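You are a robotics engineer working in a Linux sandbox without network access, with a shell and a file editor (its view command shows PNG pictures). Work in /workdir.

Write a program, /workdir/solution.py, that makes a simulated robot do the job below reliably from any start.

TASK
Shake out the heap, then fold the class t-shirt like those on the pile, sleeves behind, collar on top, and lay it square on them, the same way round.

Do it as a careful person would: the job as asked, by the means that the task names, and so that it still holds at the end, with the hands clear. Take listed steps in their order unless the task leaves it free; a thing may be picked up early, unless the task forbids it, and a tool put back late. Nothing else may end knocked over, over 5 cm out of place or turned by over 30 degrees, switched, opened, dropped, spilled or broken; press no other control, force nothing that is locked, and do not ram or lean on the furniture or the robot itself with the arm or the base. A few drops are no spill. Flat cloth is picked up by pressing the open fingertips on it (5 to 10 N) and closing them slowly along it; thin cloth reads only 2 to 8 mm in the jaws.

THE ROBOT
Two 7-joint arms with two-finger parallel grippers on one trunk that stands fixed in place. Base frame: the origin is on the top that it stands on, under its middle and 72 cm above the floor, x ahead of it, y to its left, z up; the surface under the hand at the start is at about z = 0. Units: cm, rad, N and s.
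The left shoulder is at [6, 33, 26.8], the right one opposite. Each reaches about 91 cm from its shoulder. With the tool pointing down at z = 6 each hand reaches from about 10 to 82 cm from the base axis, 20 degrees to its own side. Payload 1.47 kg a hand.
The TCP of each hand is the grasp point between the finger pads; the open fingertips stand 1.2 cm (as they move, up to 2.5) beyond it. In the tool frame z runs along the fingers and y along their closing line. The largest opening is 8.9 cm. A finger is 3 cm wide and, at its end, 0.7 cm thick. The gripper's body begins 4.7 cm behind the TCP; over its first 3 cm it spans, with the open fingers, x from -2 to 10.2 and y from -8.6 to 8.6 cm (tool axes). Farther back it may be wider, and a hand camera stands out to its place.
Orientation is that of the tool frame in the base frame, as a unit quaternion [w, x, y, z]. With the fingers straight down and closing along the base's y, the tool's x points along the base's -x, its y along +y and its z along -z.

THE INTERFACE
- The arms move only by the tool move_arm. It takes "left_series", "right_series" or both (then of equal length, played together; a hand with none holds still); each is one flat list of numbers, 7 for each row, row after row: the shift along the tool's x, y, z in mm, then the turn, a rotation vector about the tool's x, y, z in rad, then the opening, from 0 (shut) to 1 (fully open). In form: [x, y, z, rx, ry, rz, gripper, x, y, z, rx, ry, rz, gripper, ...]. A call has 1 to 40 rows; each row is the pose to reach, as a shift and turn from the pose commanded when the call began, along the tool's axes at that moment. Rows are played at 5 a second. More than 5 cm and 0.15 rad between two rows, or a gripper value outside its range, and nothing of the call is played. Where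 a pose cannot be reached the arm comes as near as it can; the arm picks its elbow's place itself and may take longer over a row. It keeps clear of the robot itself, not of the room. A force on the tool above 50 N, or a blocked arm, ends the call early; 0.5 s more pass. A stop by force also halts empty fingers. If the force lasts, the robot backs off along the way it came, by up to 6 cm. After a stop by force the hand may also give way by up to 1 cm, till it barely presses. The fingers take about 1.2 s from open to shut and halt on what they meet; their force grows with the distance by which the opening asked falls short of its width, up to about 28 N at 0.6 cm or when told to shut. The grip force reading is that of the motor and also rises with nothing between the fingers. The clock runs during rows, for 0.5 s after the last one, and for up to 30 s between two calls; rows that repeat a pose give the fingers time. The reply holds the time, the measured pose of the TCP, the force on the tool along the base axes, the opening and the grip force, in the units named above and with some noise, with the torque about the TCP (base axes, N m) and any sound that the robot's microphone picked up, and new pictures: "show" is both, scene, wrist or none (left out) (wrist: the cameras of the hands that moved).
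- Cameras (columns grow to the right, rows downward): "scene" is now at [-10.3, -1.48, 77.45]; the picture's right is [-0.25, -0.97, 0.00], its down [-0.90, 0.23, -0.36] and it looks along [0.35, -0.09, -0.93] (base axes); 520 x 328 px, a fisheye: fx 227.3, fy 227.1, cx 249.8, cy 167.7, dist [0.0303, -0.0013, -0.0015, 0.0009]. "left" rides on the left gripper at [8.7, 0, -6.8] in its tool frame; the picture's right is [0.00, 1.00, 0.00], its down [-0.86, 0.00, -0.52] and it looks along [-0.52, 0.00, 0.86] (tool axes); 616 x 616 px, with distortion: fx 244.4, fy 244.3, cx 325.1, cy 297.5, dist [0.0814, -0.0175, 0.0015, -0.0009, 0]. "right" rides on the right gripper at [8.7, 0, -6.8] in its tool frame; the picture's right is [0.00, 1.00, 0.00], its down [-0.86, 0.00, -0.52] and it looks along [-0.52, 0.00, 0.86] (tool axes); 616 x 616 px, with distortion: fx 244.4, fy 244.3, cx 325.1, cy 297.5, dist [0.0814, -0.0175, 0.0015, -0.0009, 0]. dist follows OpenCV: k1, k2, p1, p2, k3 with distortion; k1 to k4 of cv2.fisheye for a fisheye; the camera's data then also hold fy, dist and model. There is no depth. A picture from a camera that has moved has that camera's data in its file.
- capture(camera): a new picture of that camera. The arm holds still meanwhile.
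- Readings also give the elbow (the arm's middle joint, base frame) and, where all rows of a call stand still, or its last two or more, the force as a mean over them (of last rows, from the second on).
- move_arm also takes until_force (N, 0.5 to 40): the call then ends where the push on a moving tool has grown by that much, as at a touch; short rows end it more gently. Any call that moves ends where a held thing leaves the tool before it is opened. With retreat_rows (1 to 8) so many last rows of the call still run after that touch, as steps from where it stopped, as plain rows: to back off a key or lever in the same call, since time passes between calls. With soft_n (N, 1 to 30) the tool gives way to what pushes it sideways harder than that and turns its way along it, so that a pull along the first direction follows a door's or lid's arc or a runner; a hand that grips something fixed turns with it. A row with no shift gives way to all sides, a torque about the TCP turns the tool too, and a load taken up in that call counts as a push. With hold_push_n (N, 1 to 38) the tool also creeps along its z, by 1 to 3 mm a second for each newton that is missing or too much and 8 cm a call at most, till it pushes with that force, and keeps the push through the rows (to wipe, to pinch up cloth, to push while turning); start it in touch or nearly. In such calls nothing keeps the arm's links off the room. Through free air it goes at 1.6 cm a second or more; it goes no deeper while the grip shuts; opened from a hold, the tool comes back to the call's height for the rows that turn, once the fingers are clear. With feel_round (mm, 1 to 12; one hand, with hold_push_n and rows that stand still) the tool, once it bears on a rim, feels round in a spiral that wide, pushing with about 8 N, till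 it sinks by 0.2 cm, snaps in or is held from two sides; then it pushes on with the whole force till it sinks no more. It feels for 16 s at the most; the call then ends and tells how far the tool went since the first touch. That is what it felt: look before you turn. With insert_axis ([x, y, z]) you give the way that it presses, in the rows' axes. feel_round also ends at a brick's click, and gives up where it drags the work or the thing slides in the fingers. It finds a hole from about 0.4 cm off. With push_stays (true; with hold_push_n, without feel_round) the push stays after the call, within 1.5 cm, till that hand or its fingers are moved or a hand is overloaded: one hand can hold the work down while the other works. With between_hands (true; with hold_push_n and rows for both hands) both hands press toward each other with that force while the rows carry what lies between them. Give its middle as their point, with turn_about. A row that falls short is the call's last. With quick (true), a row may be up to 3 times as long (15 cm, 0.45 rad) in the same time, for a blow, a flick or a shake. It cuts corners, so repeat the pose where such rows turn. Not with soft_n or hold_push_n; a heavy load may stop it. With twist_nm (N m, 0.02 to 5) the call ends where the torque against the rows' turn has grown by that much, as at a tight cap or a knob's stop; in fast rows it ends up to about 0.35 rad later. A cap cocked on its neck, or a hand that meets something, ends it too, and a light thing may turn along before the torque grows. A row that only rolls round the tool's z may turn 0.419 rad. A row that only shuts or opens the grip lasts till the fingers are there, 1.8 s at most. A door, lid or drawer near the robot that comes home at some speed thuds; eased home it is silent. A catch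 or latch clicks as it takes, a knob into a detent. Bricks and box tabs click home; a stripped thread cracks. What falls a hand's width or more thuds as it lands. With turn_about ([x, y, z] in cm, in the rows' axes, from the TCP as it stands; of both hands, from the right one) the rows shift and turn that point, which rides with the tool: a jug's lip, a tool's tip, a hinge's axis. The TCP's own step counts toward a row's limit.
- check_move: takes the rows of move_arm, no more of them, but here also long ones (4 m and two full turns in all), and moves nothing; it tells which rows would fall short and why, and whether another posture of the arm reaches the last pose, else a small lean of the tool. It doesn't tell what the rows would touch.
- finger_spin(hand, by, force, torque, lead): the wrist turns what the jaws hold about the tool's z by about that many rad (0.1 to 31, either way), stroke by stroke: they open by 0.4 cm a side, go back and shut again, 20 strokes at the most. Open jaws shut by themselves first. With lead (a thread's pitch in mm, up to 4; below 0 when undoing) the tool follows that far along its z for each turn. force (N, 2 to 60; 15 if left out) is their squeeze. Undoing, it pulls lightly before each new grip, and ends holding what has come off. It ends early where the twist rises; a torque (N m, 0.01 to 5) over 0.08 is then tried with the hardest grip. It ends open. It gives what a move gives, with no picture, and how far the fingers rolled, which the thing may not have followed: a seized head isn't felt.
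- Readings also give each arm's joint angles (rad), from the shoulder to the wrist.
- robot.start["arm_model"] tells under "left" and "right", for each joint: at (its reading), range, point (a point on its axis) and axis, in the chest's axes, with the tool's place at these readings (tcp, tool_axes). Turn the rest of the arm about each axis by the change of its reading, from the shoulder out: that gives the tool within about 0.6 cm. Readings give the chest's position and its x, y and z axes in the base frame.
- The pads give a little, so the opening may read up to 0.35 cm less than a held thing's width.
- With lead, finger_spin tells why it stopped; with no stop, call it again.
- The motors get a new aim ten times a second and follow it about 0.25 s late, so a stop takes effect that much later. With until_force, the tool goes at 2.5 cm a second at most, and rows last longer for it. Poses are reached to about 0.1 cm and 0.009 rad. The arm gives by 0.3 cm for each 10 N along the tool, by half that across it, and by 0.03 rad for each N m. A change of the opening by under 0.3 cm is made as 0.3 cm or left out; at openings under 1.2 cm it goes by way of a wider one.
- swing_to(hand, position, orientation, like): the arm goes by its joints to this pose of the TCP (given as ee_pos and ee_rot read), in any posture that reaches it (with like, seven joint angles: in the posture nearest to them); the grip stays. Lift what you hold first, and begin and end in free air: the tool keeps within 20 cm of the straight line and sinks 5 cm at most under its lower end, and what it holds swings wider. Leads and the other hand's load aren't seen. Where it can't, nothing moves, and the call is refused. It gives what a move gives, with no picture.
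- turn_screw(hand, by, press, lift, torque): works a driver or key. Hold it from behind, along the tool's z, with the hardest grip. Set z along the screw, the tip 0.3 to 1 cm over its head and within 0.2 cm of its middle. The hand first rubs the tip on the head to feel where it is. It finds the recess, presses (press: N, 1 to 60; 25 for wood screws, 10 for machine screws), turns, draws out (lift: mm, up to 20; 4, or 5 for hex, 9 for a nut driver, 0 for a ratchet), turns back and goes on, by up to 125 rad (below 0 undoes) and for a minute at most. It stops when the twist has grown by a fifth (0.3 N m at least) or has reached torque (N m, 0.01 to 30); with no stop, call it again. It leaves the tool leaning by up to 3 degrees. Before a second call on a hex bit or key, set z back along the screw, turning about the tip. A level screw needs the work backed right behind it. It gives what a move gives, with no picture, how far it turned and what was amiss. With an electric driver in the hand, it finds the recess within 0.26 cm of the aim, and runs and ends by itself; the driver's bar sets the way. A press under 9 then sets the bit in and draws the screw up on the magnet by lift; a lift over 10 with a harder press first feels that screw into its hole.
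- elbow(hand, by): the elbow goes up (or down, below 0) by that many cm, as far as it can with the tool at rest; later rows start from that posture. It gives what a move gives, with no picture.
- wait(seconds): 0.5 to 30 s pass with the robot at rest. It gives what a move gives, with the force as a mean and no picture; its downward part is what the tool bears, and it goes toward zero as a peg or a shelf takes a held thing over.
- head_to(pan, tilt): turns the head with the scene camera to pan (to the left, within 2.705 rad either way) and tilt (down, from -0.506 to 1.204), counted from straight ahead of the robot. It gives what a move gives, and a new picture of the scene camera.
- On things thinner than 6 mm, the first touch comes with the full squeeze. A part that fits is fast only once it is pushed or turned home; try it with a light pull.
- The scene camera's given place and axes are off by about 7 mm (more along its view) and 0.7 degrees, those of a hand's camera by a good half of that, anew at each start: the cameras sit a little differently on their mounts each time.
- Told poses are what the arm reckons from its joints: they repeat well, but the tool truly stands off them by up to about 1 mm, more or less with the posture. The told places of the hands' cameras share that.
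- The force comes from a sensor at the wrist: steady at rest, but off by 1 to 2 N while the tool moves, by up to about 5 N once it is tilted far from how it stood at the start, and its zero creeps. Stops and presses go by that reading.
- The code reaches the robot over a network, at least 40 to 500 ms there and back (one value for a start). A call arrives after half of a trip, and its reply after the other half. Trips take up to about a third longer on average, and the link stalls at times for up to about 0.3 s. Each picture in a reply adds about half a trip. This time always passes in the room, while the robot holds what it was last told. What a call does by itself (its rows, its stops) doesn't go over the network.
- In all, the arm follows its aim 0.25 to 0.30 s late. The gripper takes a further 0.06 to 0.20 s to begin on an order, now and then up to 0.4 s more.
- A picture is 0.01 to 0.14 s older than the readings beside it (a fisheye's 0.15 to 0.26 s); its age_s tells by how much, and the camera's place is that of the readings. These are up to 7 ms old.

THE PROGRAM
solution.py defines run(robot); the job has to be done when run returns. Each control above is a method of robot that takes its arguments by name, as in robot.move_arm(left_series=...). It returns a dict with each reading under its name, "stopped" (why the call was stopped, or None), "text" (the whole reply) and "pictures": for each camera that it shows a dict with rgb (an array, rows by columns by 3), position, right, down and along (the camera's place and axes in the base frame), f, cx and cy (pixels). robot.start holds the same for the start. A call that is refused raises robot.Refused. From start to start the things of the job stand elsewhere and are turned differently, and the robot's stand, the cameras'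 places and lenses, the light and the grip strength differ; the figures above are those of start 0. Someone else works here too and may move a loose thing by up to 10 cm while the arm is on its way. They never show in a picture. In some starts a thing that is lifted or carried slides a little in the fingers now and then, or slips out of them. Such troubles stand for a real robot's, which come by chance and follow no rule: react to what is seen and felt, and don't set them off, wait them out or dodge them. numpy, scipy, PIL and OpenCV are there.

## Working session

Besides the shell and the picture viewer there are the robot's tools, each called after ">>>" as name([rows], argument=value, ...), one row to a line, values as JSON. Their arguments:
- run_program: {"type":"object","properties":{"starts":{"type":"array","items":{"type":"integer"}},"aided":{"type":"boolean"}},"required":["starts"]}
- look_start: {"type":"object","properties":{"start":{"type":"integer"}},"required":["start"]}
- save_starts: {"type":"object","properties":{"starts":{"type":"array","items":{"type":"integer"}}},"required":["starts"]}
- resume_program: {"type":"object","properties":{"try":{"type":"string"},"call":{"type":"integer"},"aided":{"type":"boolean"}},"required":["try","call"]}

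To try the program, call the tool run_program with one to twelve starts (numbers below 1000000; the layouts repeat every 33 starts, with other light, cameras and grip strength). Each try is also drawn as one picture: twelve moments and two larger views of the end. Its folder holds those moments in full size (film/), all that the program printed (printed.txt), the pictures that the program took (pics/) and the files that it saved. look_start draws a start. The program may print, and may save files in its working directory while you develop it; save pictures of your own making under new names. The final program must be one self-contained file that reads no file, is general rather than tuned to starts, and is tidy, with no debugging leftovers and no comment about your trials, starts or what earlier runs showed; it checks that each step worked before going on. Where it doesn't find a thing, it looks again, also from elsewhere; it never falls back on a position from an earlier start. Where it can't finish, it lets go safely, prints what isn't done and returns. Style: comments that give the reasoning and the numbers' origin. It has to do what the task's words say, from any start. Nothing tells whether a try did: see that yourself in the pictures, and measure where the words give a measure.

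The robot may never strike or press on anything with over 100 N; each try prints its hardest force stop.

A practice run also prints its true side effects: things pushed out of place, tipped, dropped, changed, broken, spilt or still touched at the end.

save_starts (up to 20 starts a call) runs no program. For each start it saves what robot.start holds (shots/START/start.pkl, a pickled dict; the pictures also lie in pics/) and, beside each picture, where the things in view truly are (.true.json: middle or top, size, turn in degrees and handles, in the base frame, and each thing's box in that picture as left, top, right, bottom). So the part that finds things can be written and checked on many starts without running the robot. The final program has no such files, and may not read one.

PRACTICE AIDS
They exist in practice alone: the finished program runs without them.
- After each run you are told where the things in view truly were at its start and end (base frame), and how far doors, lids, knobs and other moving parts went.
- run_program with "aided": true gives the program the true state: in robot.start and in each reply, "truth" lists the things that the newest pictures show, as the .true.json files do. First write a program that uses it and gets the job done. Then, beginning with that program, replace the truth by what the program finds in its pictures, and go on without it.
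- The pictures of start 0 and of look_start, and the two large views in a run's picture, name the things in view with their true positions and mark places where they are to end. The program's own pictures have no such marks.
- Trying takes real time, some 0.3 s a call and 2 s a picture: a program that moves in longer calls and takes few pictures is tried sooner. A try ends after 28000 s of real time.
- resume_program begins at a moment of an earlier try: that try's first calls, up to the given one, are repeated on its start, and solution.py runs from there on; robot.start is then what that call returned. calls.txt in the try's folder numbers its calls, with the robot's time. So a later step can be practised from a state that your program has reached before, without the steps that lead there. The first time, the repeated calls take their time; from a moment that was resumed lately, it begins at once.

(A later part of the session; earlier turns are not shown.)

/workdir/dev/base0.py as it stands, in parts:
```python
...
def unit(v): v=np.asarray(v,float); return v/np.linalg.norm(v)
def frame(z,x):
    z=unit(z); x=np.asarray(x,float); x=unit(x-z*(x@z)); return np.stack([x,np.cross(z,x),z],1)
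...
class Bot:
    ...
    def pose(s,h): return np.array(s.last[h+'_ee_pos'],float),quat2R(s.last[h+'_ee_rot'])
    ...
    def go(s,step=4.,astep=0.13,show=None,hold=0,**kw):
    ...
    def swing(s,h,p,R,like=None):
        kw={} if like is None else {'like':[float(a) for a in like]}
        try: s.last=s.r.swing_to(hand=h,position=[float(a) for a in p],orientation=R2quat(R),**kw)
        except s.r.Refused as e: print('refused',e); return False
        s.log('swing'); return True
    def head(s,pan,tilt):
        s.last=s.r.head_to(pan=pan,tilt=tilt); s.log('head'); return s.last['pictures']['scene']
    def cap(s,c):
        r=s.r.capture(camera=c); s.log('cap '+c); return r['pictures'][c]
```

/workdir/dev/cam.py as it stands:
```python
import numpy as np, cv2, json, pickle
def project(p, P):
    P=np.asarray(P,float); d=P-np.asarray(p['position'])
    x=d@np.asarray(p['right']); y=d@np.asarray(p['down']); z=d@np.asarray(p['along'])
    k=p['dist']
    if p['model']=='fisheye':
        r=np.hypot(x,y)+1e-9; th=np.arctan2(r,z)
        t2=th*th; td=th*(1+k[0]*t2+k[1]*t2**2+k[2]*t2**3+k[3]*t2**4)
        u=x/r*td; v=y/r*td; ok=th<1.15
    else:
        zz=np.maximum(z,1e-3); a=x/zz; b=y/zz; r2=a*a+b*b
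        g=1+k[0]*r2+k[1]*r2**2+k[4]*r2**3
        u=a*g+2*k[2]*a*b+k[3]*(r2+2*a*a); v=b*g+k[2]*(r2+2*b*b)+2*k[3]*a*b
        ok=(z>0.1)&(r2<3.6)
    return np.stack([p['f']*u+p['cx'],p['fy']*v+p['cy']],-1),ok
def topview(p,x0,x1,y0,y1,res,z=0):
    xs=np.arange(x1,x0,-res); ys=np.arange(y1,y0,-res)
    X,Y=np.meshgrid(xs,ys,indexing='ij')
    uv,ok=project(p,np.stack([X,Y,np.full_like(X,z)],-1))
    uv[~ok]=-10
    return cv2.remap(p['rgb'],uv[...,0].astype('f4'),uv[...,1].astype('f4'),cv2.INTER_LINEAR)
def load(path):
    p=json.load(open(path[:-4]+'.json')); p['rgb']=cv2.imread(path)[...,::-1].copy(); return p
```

View /workdir/runs/004_start1/film.png

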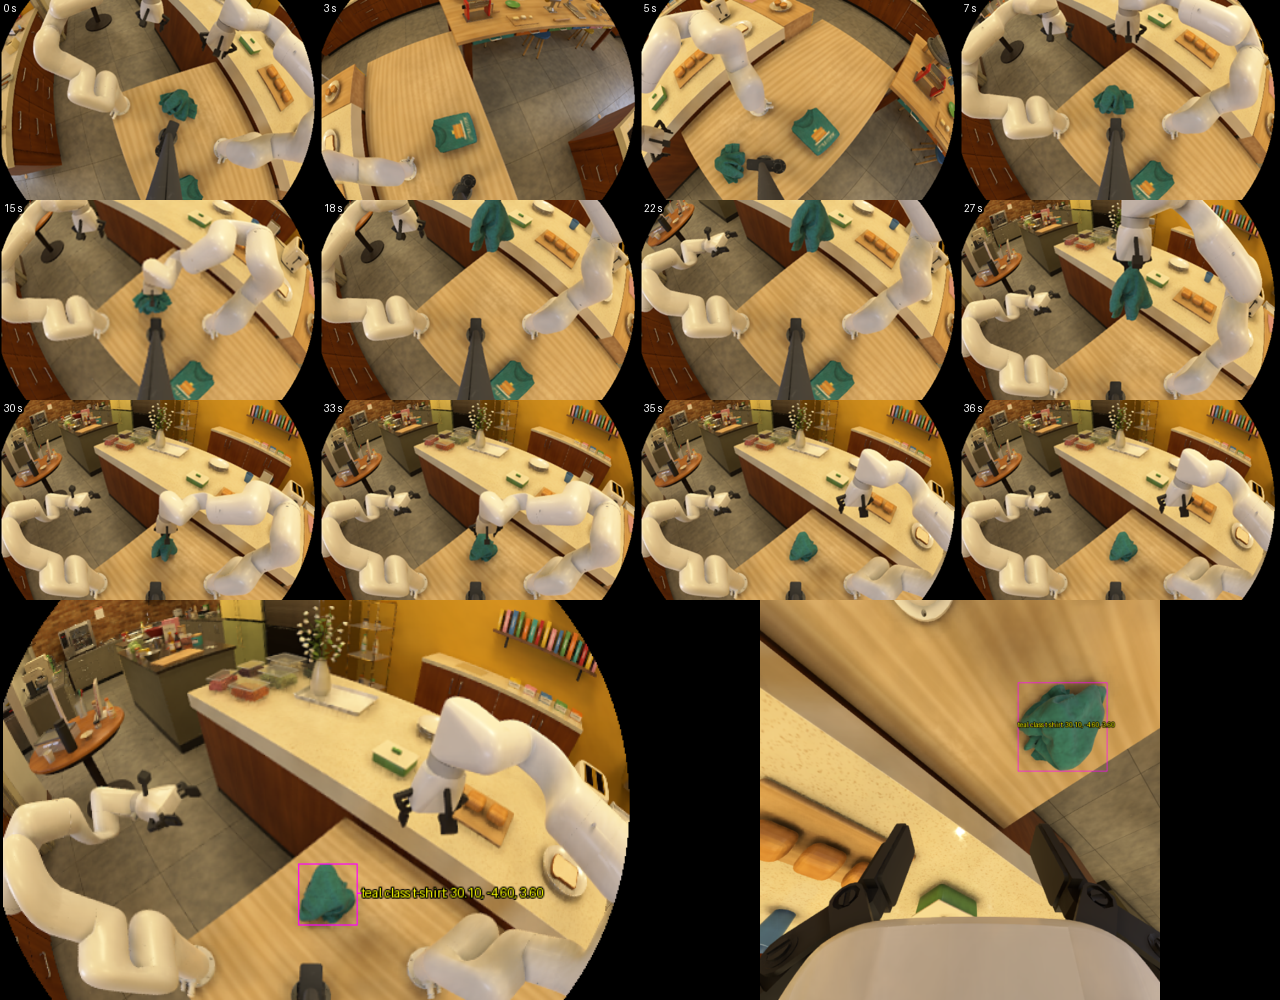

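```bash
cd /workdir; cat > dev/mont.py <<'E'
import sys,cv2,numpy as np
# mont.py out cols height files...
out=sys.argv[1]; cols=int(sys.argv[2]); H=int(sys.argv[3]); ims=[]
for f in sys.argv[4:]:
    im=cv2.imread(f); im=cv2.resize(im,(int(im.shape[1]*H/im.shape[0]),H),interpolation=cv2.INTER_AREA if H<im.shape[0] else cv2.INTER_CUBIC)
    cv2.putText(im,f.split('/')[-1][:-4],(3,14),0,0.5,(255,255,255),1); ims.append(im)
rows=[np.hstack(ims[i:i+cols]) for i in range(0,len(ims),cols)]
W=max(r.shape[1] for r in rows)
cv2.imwrite(out,np.vstack([np.pad(r,((0,0),(0,W-r.shape[1]),(0,0))) for r in rows]),[cv2.IMWRITE_JPEG_QUALITY,90])
E
P=runs/004_start1/pics; python3 dev/mont.py v/a.jpg 2 616 $P/004_right.png $P/006_right.png $P/008_right.png $P/009_left.png; head -c 1500 runs/004_start1/printed.txt; grep -n "folded" runs/004_start1/printed.txt | cut -c1-1200 | head -3; cat $P/001_scene.json
```

```text
[{'name': 'teal class t-shirt', 'centre': [20.2, 1.6, 3.2], 'corners': [[21.7, 13.7, 0.4], [16.3, 12.2, 0.4], [15.7, -10.3, 0.9], [24.5, -8.4, 0.2]], 'top_z': 11.1, 'own_corners': [[14.1, 6.7, 0.1], [20.0, 2.3, 0.1], [17.2, -9.0, 0.1], [21.4, 11.0, 0.1]], 'lies_open': 0.21, 'neck': [24.9, -5.7, 0.5]}]
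[   3.7 t=3.2] head l [41.84, 27.13, 31.58] w8.88 F[0.0, 0.0, 0.0] q[1.115, -0.571, -0.73, 2.157, -0.372, 1.443, -2.618] r [38.86, -4.75, 31.47] w8.88 F[0.0, 0.0, 0.0] q[0.625, -0.155, 0.079, 1.96, 0.012, 1.337, -2.442] None
t: 3.2
left_ee_pos: [41.84, 27.13, 31.58]
left_ee_rot: [-0.001, -0.001, 1.0, 0.001]
left_wrist_force: [0.0, 0.0, 0.0]
left_wrist_torque: [0.01, 0.01, 0.0]
left_grip_width: 8.88
left_grasp_force: 0.0
left_joint angles: [1.115, -0.571, -0.73, 2.157, -0.372, 1.443, -2.618]
left_elbow: [3.6, 45.79, 53.6]
right_ee_pos: [38.86, -4.75, 31.47]
right_ee_rot: [0.0, 0.0, 1.0, 0.0]
right_wrist_force: [0.0, 0.0, 0.0]
right_wrist_torque: [0.01, -0.01, 0.0]
right_grip_width: 8.88
right_grasp_force: 0.2
right_joint angles: [0.625, -0.155, 0.079, 1.96, 0.012, 1.337, -2.442]
right_elbow: [6.29, -32.32, 56.61]
chest position: [-0.0, 0.01, 26.8]
chest axes: [[1.0, 0.0, 0.0], [0.0, 1.0, 0.0], [0.0, 0.0, 1.0]]
head pan, tilt: [-2.698, 1.199]
[{'name': 'teal class t-shirt', 'centre': [20.2, 1.6, 3.2], 'corners': [[21.7, 13.7, 0.4], [16.3, 12.2, 0.4], [15.7, -10.3, 0.9], [24.5, -8.4, 0.2]], 'top_z': 11.1, 'own_corners': [[14.1, 6.7, 0.1], [20.0, 2.3, 0.1], [17.2, -9.0, 0.1], [21.4,{"position": [-21.32, -2.53, 77.46], "right": [-0.4293, 0.9032, 0.0], "down": [0.8417, 0.4001, -0.3627], "along": [-0.3276, -0.1557, -0.9319], "f": 227.3, "cx": 249.8, "cy": 167.7, "fy": 227.1, "dist": [0.0303, -0.0013, -0.0015, 0.0009], "model": "fisheye", "age_s": 0.214}
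```

View /workdir/v/a.jpg

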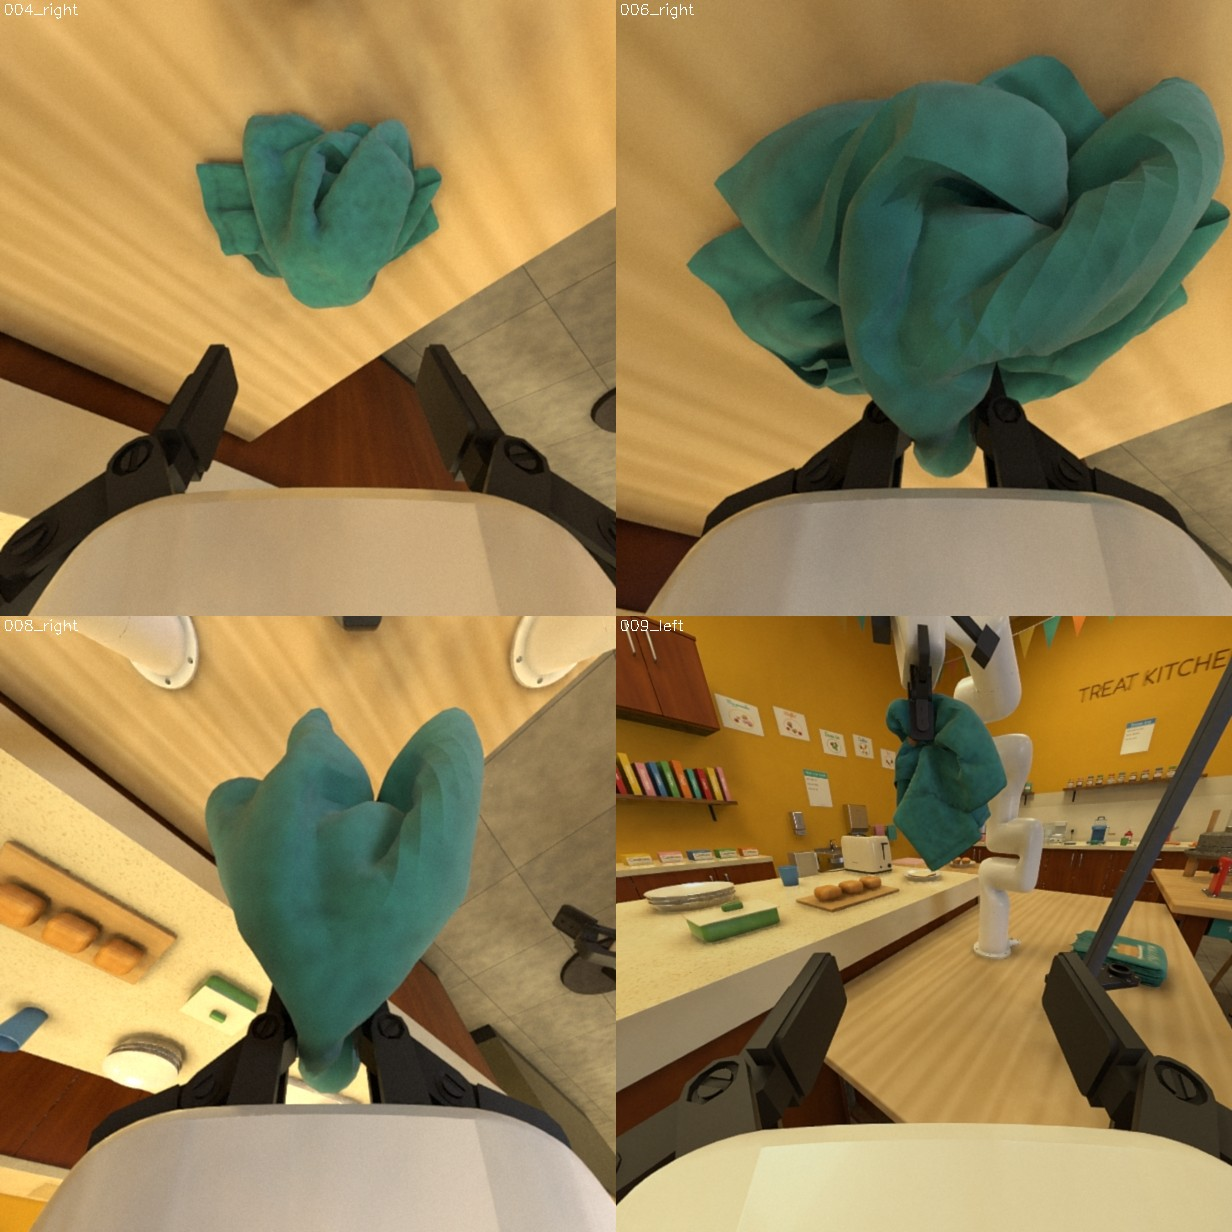

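```bash
cd /workdir; cat > dev/kin.py <<'E'
import numpy as np, pickle
from base0 import *
class Arm:
    def __init__(s,m,chest=(0,0,26.8)):
        s.at=np.array(m['at']); s.lim=np.array(m['range']); s.pt=np.array(m['point'])+chest
        s.ax=np.array([unit(a) for a in m['axis']]); s.tcp=np.array(m['tcp'])+chest; s.R=np.array(m['tool_axes']).T
    def fk(s,q):
        R=np.eye(3); t=np.zeros(3); P=[];A=[]
        for p,a,d in zip(s.pt,s.ax,np.asarray(q)-s.at):
            P.append(R@p+t); A.append(R@a)
            K=np.array([[0,-a[2],a[1]],[a[2],0,-a[0]],[-a[1],a[0],0]])
            r=np.eye(3)+np.sin(d)*K+(1-np.cos(d))*K@K
            t=t+R@(p-r@p); R=R@r
        return R@s.tcp+t,R@s.R,np.array(P),np.array(A)
    def ik(s,p,R,q,it=60):
        q=np.array(q,float)
        for i in range(it):
            t,r,P,A=s.fk(q)
            e=np.r_[(p-t)/30,Rot.from_matrix(R@r.T).as_rotvec()]
            if np.linalg.norm(e)<1e-3: break
            J=np.r_[np.cross(A,t-P).T/30,A.T]
            dq=J.T@np.linalg.solve(J@J.T+1e-3*np.eye(6),e)
            dq*=min(1,0.3/np.abs(dq).max())
            q=np.clip(q+dq,s.lim[:,0],s.lim[:,1])
        return q,np.linalg.norm(e)
d=pickle.load(open('/workdir/shots/1/start.pkl','rb'))
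arms={h:Arm(d['arm_model'][h]) for h in ('left','right')}
if __name__=='__main__':
    np.set_printoptions(precision=2,suppress=True)
    for h in arms:
        t,r,P,A=arms[h].fk(np.zeros(7)); print(h,t,'\n',r,'\n',np.c_[P,A])
        print(arms[h].lim.T)
    print(arms['right'].fk([0.764, 0.11, 0.335, 2.546, -0.072, 0.494, -1.981])[:2])
    print(arms['left'].fk([1.194, -0.529, -1.712, 2.304, 0.866, 1.89, -2.234])[:2])
E
python3 dev/kin.py
cat > dev/t1.py <<'E'
from cam import *
ims=[]
for f in ['001','002','003']:
    p=load(f'runs/004_start1/pics/{f}_scene.png')
    im=topview(p,-100,80,-110,60,1/3)[...,::-1].copy()
    for g in range(-100,81,20):
        cv2.line(im,(0,int((80-g)*3)),(600,int((80-g)*3)),(255,255,255) if g==0 else (120,120,120),1)
        cv2.line(im,(int((60-g)*3),0),(int((60-g)*3),600),(255,255,255) if g==0 else (120,120,120),1)
    ims.append(im)
cv2.imwrite('v/a.jpg',np.hstack(ims))
E
python3 dev/t1.py
```

```text
left [ -4.09  33.   115.03] 
 [[-1.  0.  0.]
 [-0. -1.  0.]
 [ 0.  0.  1.]] 
 [[  6.    33.    26.8    0.     0.    -1.  ]
 [  6.    33.    26.8    0.     1.     0.  ]
 [  6.01  33.    56.11   0.    -0.    -1.  ]
 [ 11.25  33.    56.1    0.     1.    -0.  ]
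 [  3.5   33.    90.35  -0.    -0.    -1.  ]
 [  3.5   33.    90.35  -0.     1.    -0.  ]
 [ -4.1   33.   100.05  -0.    -0.    -1.  ]]
[[-3.05 -2.02 -3.05 -0.05 -3.05 -1.66 -3.05]
 [ 3.05  2.06  3.05  3.16  3.05  3.11  3.05]]
right [ -4.09 -33.01 115.04] 
 [[-1. -0.  0.]
 [ 0. -1. -0.]
 [ 0. -0.  1.]] 
 [[  6.   -33.    26.8    0.     0.     1.  ]
 [  6.   -33.    26.8    0.     1.     0.  ]
 [  6.   -33.    56.11   0.     0.     1.  ]
 [ 11.24 -33.    56.1    0.     1.     0.  ]
 [  3.5  -33.    90.36   0.    -0.     1.  ]
 [  3.5  -33.    90.36   0.     1.     0.  ]
 [ -4.09 -33.01 100.06   0.    -0.     1.  ]]
[[-3.05 -2.02 -3.05 -0.05 -3.05 -1.66 -3.05]
 [ 3.05  2.06  3.05  3.16  3.05  3.11  3.05]]
(array([23.3 ,  1.74,  4.17]), array([[-1.,  0., -0.],
       [ 0.,  1., -0.],
       [ 0., -0., -1.]]))
(array([36.02, 30.01, 34.96]), array([[ 0.03, -0.98, -0.2 ],
       [ 0.19,  0.2 , -0.96],
       [ 0.98, -0.  ,  0.19]]))
```

View /workdir/v/a.jpg

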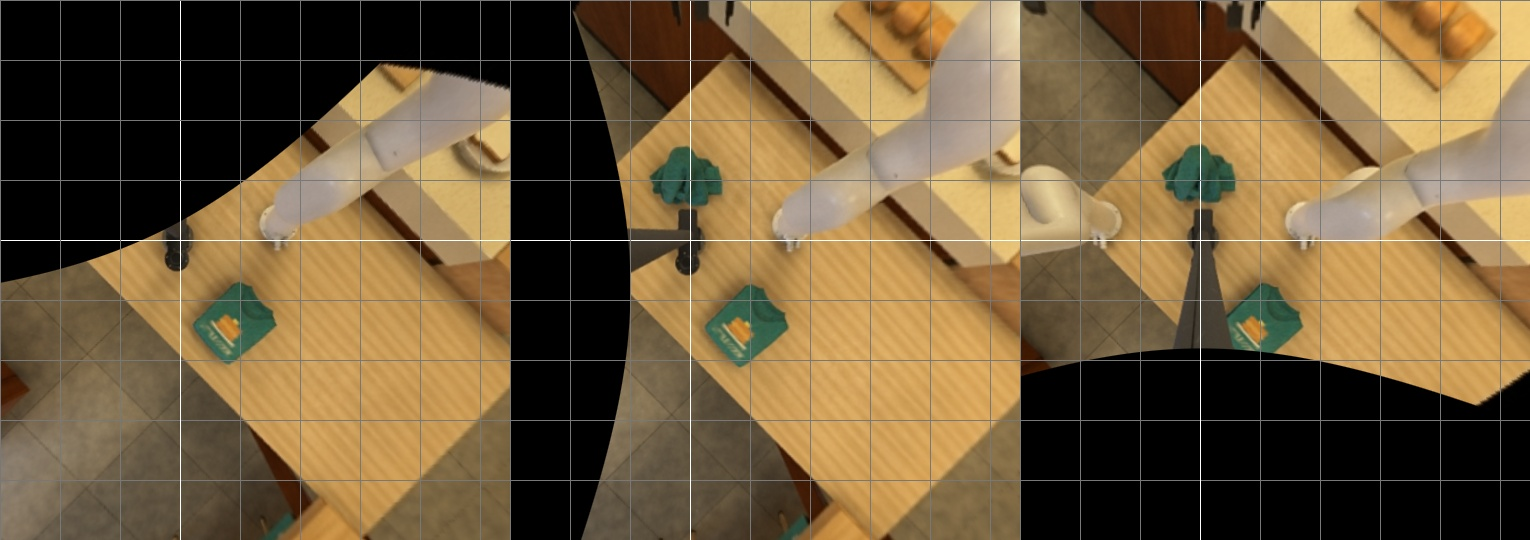

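```bash
cd /workdir; cat dev/base0.py > solution.py; cat >> solution.py <<'E'
SH={'left':np.array([6,33,26.8]),'right':np.array([6,-33,26.8])}
def radial(h,p,pitch):
    d=np.array(p,float)-SH[h]; d[2]=0; d=unit(d); up=np.array([0,0,1.])
    return frame(d*np.cos(pitch)-up*np.sin(pitch), d*np.sin(pitch)+up*np.cos(pitch))
def shirt(b):
    T=[t for t in b.last['truth'] if 'teal' in t['name']]
    print(T); return T[0]
def run(robot):
    b=Bot(robot)
    T=shirt(b); c=np.array(T['centre'])
    b.head(0,0.45)
    P=np.array([36,-4.,0])
    Rl=radial('left',P,0); Rr=radial('right',P,0)
    b.swing('left',P+[0,0,40]-Rl[:,2]*8+[10,20,0],Rl)
    g=c+[3,0,0]; g[2]=20
    b.swing('right',g,radial('right',g,np.pi/2))
    b.go(right=([g[0],g[1],8.5],None,0.6))
    b.go(right=(None,None,0),rows=1)
    b.go(right=(P+[0,0,80],Rr,0),step=4.8,astep=.14,hold=3,show='scene')
    b.cap('left')
    for k,(hold,free,Rh,Rf) in enumerate([('right','left',Rr,Rl),('left','right',Rl,Rr)]):
        T=shirt(b); C=np.array(T['own_corners']); c=C[C[:,2].argmin()]
        ph=b.pose(hold)[0]; L=np.linalg.norm(ph-c); print('L',L,C[:,2].argmin())
        b.go(**{free:(c+[0,0,1.5]-Rf[:,2]*7,Rf,1)},show='both')
        T=shirt(b); C=np.array(T['own_corners']); c=C[C[:,2].argmin()]
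        b.go(**{free:(c+[0,0,1.5]+Rf[:,2]*0.5,Rf,1)},step=2.5,show='wrist')
        b.go(**{free:(None,None,0)},show='both'); shirt(b)
        if k==0:
            b.go(**{hold:(None,None,1)})
            b.go(**{hold:(P+[8,-22,70],None,1)})
            b.go(**{hold:(P+[8,-22,35],None,1),free:(P+[0,0,90],None,0)},hold=4,show='both')
    d=L*0.47
    b.go(left=(P+[6,d,55],radial('left',P+[6,d,0],0.9),0),right=(P+[6,-d,55],radial('right',P+[6,-d,0],0.9),0),hold=3,show='both'); shirt(b)
E
```

```text
(no output)
```

>>> run_program(starts=[3,4], aided=true)

```text
start 3: the program ran to its end; ended at 48 s after 17 calls; force stops 0; side effects: class tee is still touched; picture: runs/005_start3/film.png
truly, at the start (base frame, cm): teal class t-shirt middle [29.6, 9.5, 3.2], its own corners (two of the hem, then the upper outer ends) [[23.9, 15.0, 0.1], [29.4, 10.2, 0.1], [25.7, -0.9, 0.1], [31.5, 18.7, 0.1]], the middle of its top edge [33.6, 1.8, 0.5], 21% lying open
truly, at the end (base frame, cm): teal class t-shirt middle [44.6, -3.6, 43.9], its own corners (two of the hem, then the upper outer ends) [[41.7, -8.9, 34.8], [40.4, -24.8, 54.9], [45.2, -14.8, 23.9], [40.9, 17.0, 54.1]], the middle of its top edge [42.7, 8.8, 34.4], 21% lying open
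0.4, -0.3, 0.1] q[1.107, -1.075, -0.557, 2.164, -0.117, 0.394, -0.375] None
[ 141.2 t=37.1] go l [35.91, -3.96, 90.06] w0.41 F[1.5, -0.5, 0.3] q[-0.335, -0.346, 0.75, 1.126, 0.782, 0.737, -0.37] r [44.0, -26.01, 35.0] w8.87 F[-0.8, -0.3, 0.3] q[0.974, -1.475, -1.318, 3.025, -0.349, -0.108, -0.956] None
[{'name': 'teal class t-shirt', 'centre': [38.6, -5.0, 69.4], 'corners': [[41.0, 1.5, 48.6], [35.1, 1.9, 56.3], [32.4, -10.5, 49.5], [47.4, -11.0, 55.3]], 'top_z': 93.2, 'own_corners': [[34.7, -5.3, 63.2], [33.8, -10.0, 46.9], [39.1, 0.8, 48.8], [35.9, -3.9, 88.6]], 'lies_open': 0.11, 'neck': [34.0, -6.5, 71.9]}]
L 43.63163187413463 1
[ 153.1 t=39.4] go l [35.91, -3.95, 90.06] w0.41 F[1.7, -0.4, 0.2] q[-0.335, -0.346, 0.75, 1.126, 0.782, 0.737, -0.37] r [28.76, -14.78, 48.42] w8.87 F[-0.3, -0.3, 0.2] q[0.785, -1.593, -0.241, 3.1, -0.323, 0.066, 0.082] None
[{'name': 'teal class t-shirt', 'centre': [38.6, -5.1, 69.4], 'corners': [[40.7, 1.6, 48.6], [34.9, 2.0, 56.4], [33.4, -11.7, 49.5], [47.4, -11.1, 54.8]], 'top_z': 93.2, 'own_corners': [[34.6, -5.6, 63.2], [34.7, -11.1, 46.9], [38.8, 1.0, 48.9], [35.9, -3.9, 88.6]], 'lies_open': 0.11, 'neck': [34.1, -6.6, 71.9]}]
[ 160.5 t=40.8] go l [35.92, -3.95, 90.06] w0.41 F[1.6, -0.4, 0.2] q[-0.335, -0.346, 0.75, 1.126, 0.782, 0.738, -0.368] r [35.18, -10.86, 48.37] w8.87 F[-0.4, -0.1, 0.0] q[0.801, -1.063, -0.278, 2.972, -0.309, -0.339, 0.049] None
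[ 178.8 t=44.3] go l [35.92, -3.96, 90.06] w0.41 F[1.3, -0.4, 0.2] q[-0.335, -0.346, 0.75, 1.126, 0.782, 0.737, -0.37] r [35.16, -10.79, 48.34] w0.24 F[-0.3, -0.2, 0.4] q[0.796, -1.058, -0.272, 2.974, -0.305, -0.347, 0.051] None
[{'name': 'teal class t-shirt', 'centre': [38.4, -5.1, 69.4], 'corners': [[40.6, 1.3, 48.6], [34.4, 1.6, 57.4], [32.6, -12.4, 50.5], [47.6, -9.7, 55.1]], 'top_z': 93.2, 'own_corners': [[33.7, -5.5, 63.3], [34.4, -11.5, 47.0], [38.6, 0.8, 48.8], [35.9, -3.9, 88.6]], 'lies_open': 0.11, 'neck': [33.7, -6.3, 71.9]}]
[ 211.1 t=47.9] go l [42.01, 16.39, 54.97] w0.41 F[0.5, -0.2, 0.4] q[-0.374, -0.731, 0.4, 1.922, 0.541, 1.278, -0.403] r [41.97, -24.48, 55.0] w0.24 F[-0.3, 0.1, -0.1] q[0.586, -0.726, -0.171, 1.986, -0.248, 1.211, 0.199] None
[{'name': 'teal class t-shirt', 'centre': [44.5, -3.7, 43.9], 'corners': [[45.4, 16.0, 54.0], [40.1, 17.3, 54.4], [40.5, -24.9, 55.8], [45.2, -24.4, 51.6]], 'top_z': 58.1, 'own_corners': [[41.8, -8.9, 34.8], [40.4, -24.8, 54.9], [44.5, -14.8, 23.9], [40.9, 17.0, 54.1]], 'lies_open': 0.21, 'neck': [42.6, 8.8, 34.5]}]

start 4: the program ran to its end; ended at 49 s after 17 calls; force stops 0; side effects: class tee is still touched; picture: runs/005_start4/film.png
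truly, at the start (base frame, cm): teal class t-shirt middle [24.2, 5.4, 3.2], its own corners (two of the hem, then the upper outer ends) [[16.6, 7.9, 0.1], [23.7, 5.9, 0.1], [25.1, -5.6, 0.1], [21.9, 14.5, 0.1]], the middle of its top edge [31.1, 0.2, 0.5], 20% lying open
truly, at the end (base frame, cm): teal class t-shirt middle [44.5, -3.0, 44.0], its own corners (two of the hem, then the upper outer ends) [[41.5, -9.0, 36.3], [41.4, -25.3, 53.1], [45.2, -13.0, 23.0], [40.4, 18.0, 55.3]], the middle of its top edge [43.7, 10.5, 34.5], 18% lying open
1.077, -1.054, -0.546, 2.171, -0.038, 0.375, -0.433] None
[ 145.4 t=35.9] go l [35.94, -4.07, 90.08] w0.47 F[-0.4, -0.1, -1.1] q[-0.658, -0.456, 0.805, 1.089, 1.091, 0.869, -0.454] r [44.07, -26.03, 35.11] w8.88 F[-1.4, 2.5, -1.7] q[0.979, -1.475, -1.29, 3.028, -0.262, -0.122, -1.018] None
[{'name': 'teal class t-shirt', 'centre': [38.6, -4.9, 68.8], 'corners': [[43.9, 2.5, 53.6], [34.9, 2.8, 52.3], [29.7, -9.1, 63.7], [42.9, -14.3, 53.1]], 'top_z': 93.0, 'own_corners': [[29.6, -8.0, 63.9], [41.2, -9.9, 45.7], [39.2, -4.5, 48.5], [35.2, -2.8, 88.8]], 'lies_open': 0.12, 'neck': [32.9, -6.2, 72.5]}]
L 45.06928998775108 1
[ 154.9 t=37.6] go l [35.94, -4.06, 90.08] w0.47 F[-0.5, 0.0, -1.1] q[-0.658, -0.454, 0.803, 1.089, 1.091, 0.871, -0.454] r [36.15, -14.8, 47.18] w8.88 F[-1.3, 2.9, -2.0] q[0.895, -1.223, -0.387, 3.03, -0.017, -0.258, -0.346] None
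[{'name': 'teal class t-shirt', 'centre': [38.9, -5.1, 68.8], 'corners': [[44.3, 2.4, 53.6], [35.3, 1.9, 52.1], [30.1, -8.3, 63.5], [43.0, -14.7, 53.2]], 'top_z': 93.0, 'own_corners': [[30.1, -7.2, 63.6], [42.6, -10.3, 45.8], [40.3, -5.0, 48.5], [35.2, -2.8, 88.8]], 'lies_open': 0.12, 'neck': [33.3, -5.8, 72.4]}]
[ 163.6 t=39.2] go l [35.93, -4.07, 90.09] w0.47 F[-0.5, 0.0, -1.1] q[-0.658, -0.456, 0.803, 1.089, 1.091, 0.871, -0.452] r [42.93, -9.89, 47.33] w8.88 F[-1.6, 2.6, -1.7] q[1.168, -0.805, -0.583, 2.826, -0.051, -0.531, -0.365] None
[ 192.7 t=44.9] go l [35.94, -4.06, 90.08] w0.47 F[-0.2, 0.1, -1.0] q[-0.658, -0.456, 0.803, 1.089, 1.091, 0.869, -0.454] r [42.88, -9.91, 47.25] w0.28 F[-1.5, 2.5, -1.4] q[1.175, -0.81, -0.593, 2.827, -0.059, -0.527, -0.367] None
[{'name': 'teal class t-shirt', 'centre': [38.9, -5.0, 68.8], 'corners': [[45.5, -6.8, 48.7], [37.5, 3.2, 56.7], [30.2, -8.6, 63.5], [39.7, -15.1, 55.6]], 'top_z': 93.0, 'own_corners': [[30.0, -7.5, 63.7], [43.7, -9.2, 45.6], [40.4, -4.4, 48.6], [35.2, -2.8, 88.8]], 'lies_open': 0.13, 'neck': [33.1, -5.9, 72.4]}]
[ 217.1 t=48.4] go l [42.08, 17.11, 54.97] w0.47 F[-0.3, -0.4, -0.2] q[-0.623, -0.808, 0.468, 1.908, 0.709, 1.381, -0.527] r [41.99, -25.17, 55.0] w0.28 F[-0.2, 2.2, -0.1] q[0.286, -0.712, -0.033, 1.995, -0.054, 1.185, 0.04] None
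[{'name': 'teal class t-shirt', 'centre': [44.4, -3.0, 44.0], 'corners': [[45.3, 16.6, 54.2], [39.8, 18.0, 55.1], [41.4, -25.3, 53.1], [46.4, -24.4, 51.5]], 'top_z': 57.6, 'own_corners': [[41.3, -9.0, 36.3], [41.4, -25.3, 53.1], [44.5, -13.1, 22.9], [40.4, 18.0, 55.3]], 'lies_open': 0.18, 'neck': [43.4, 10.4, 34.5]}]
```

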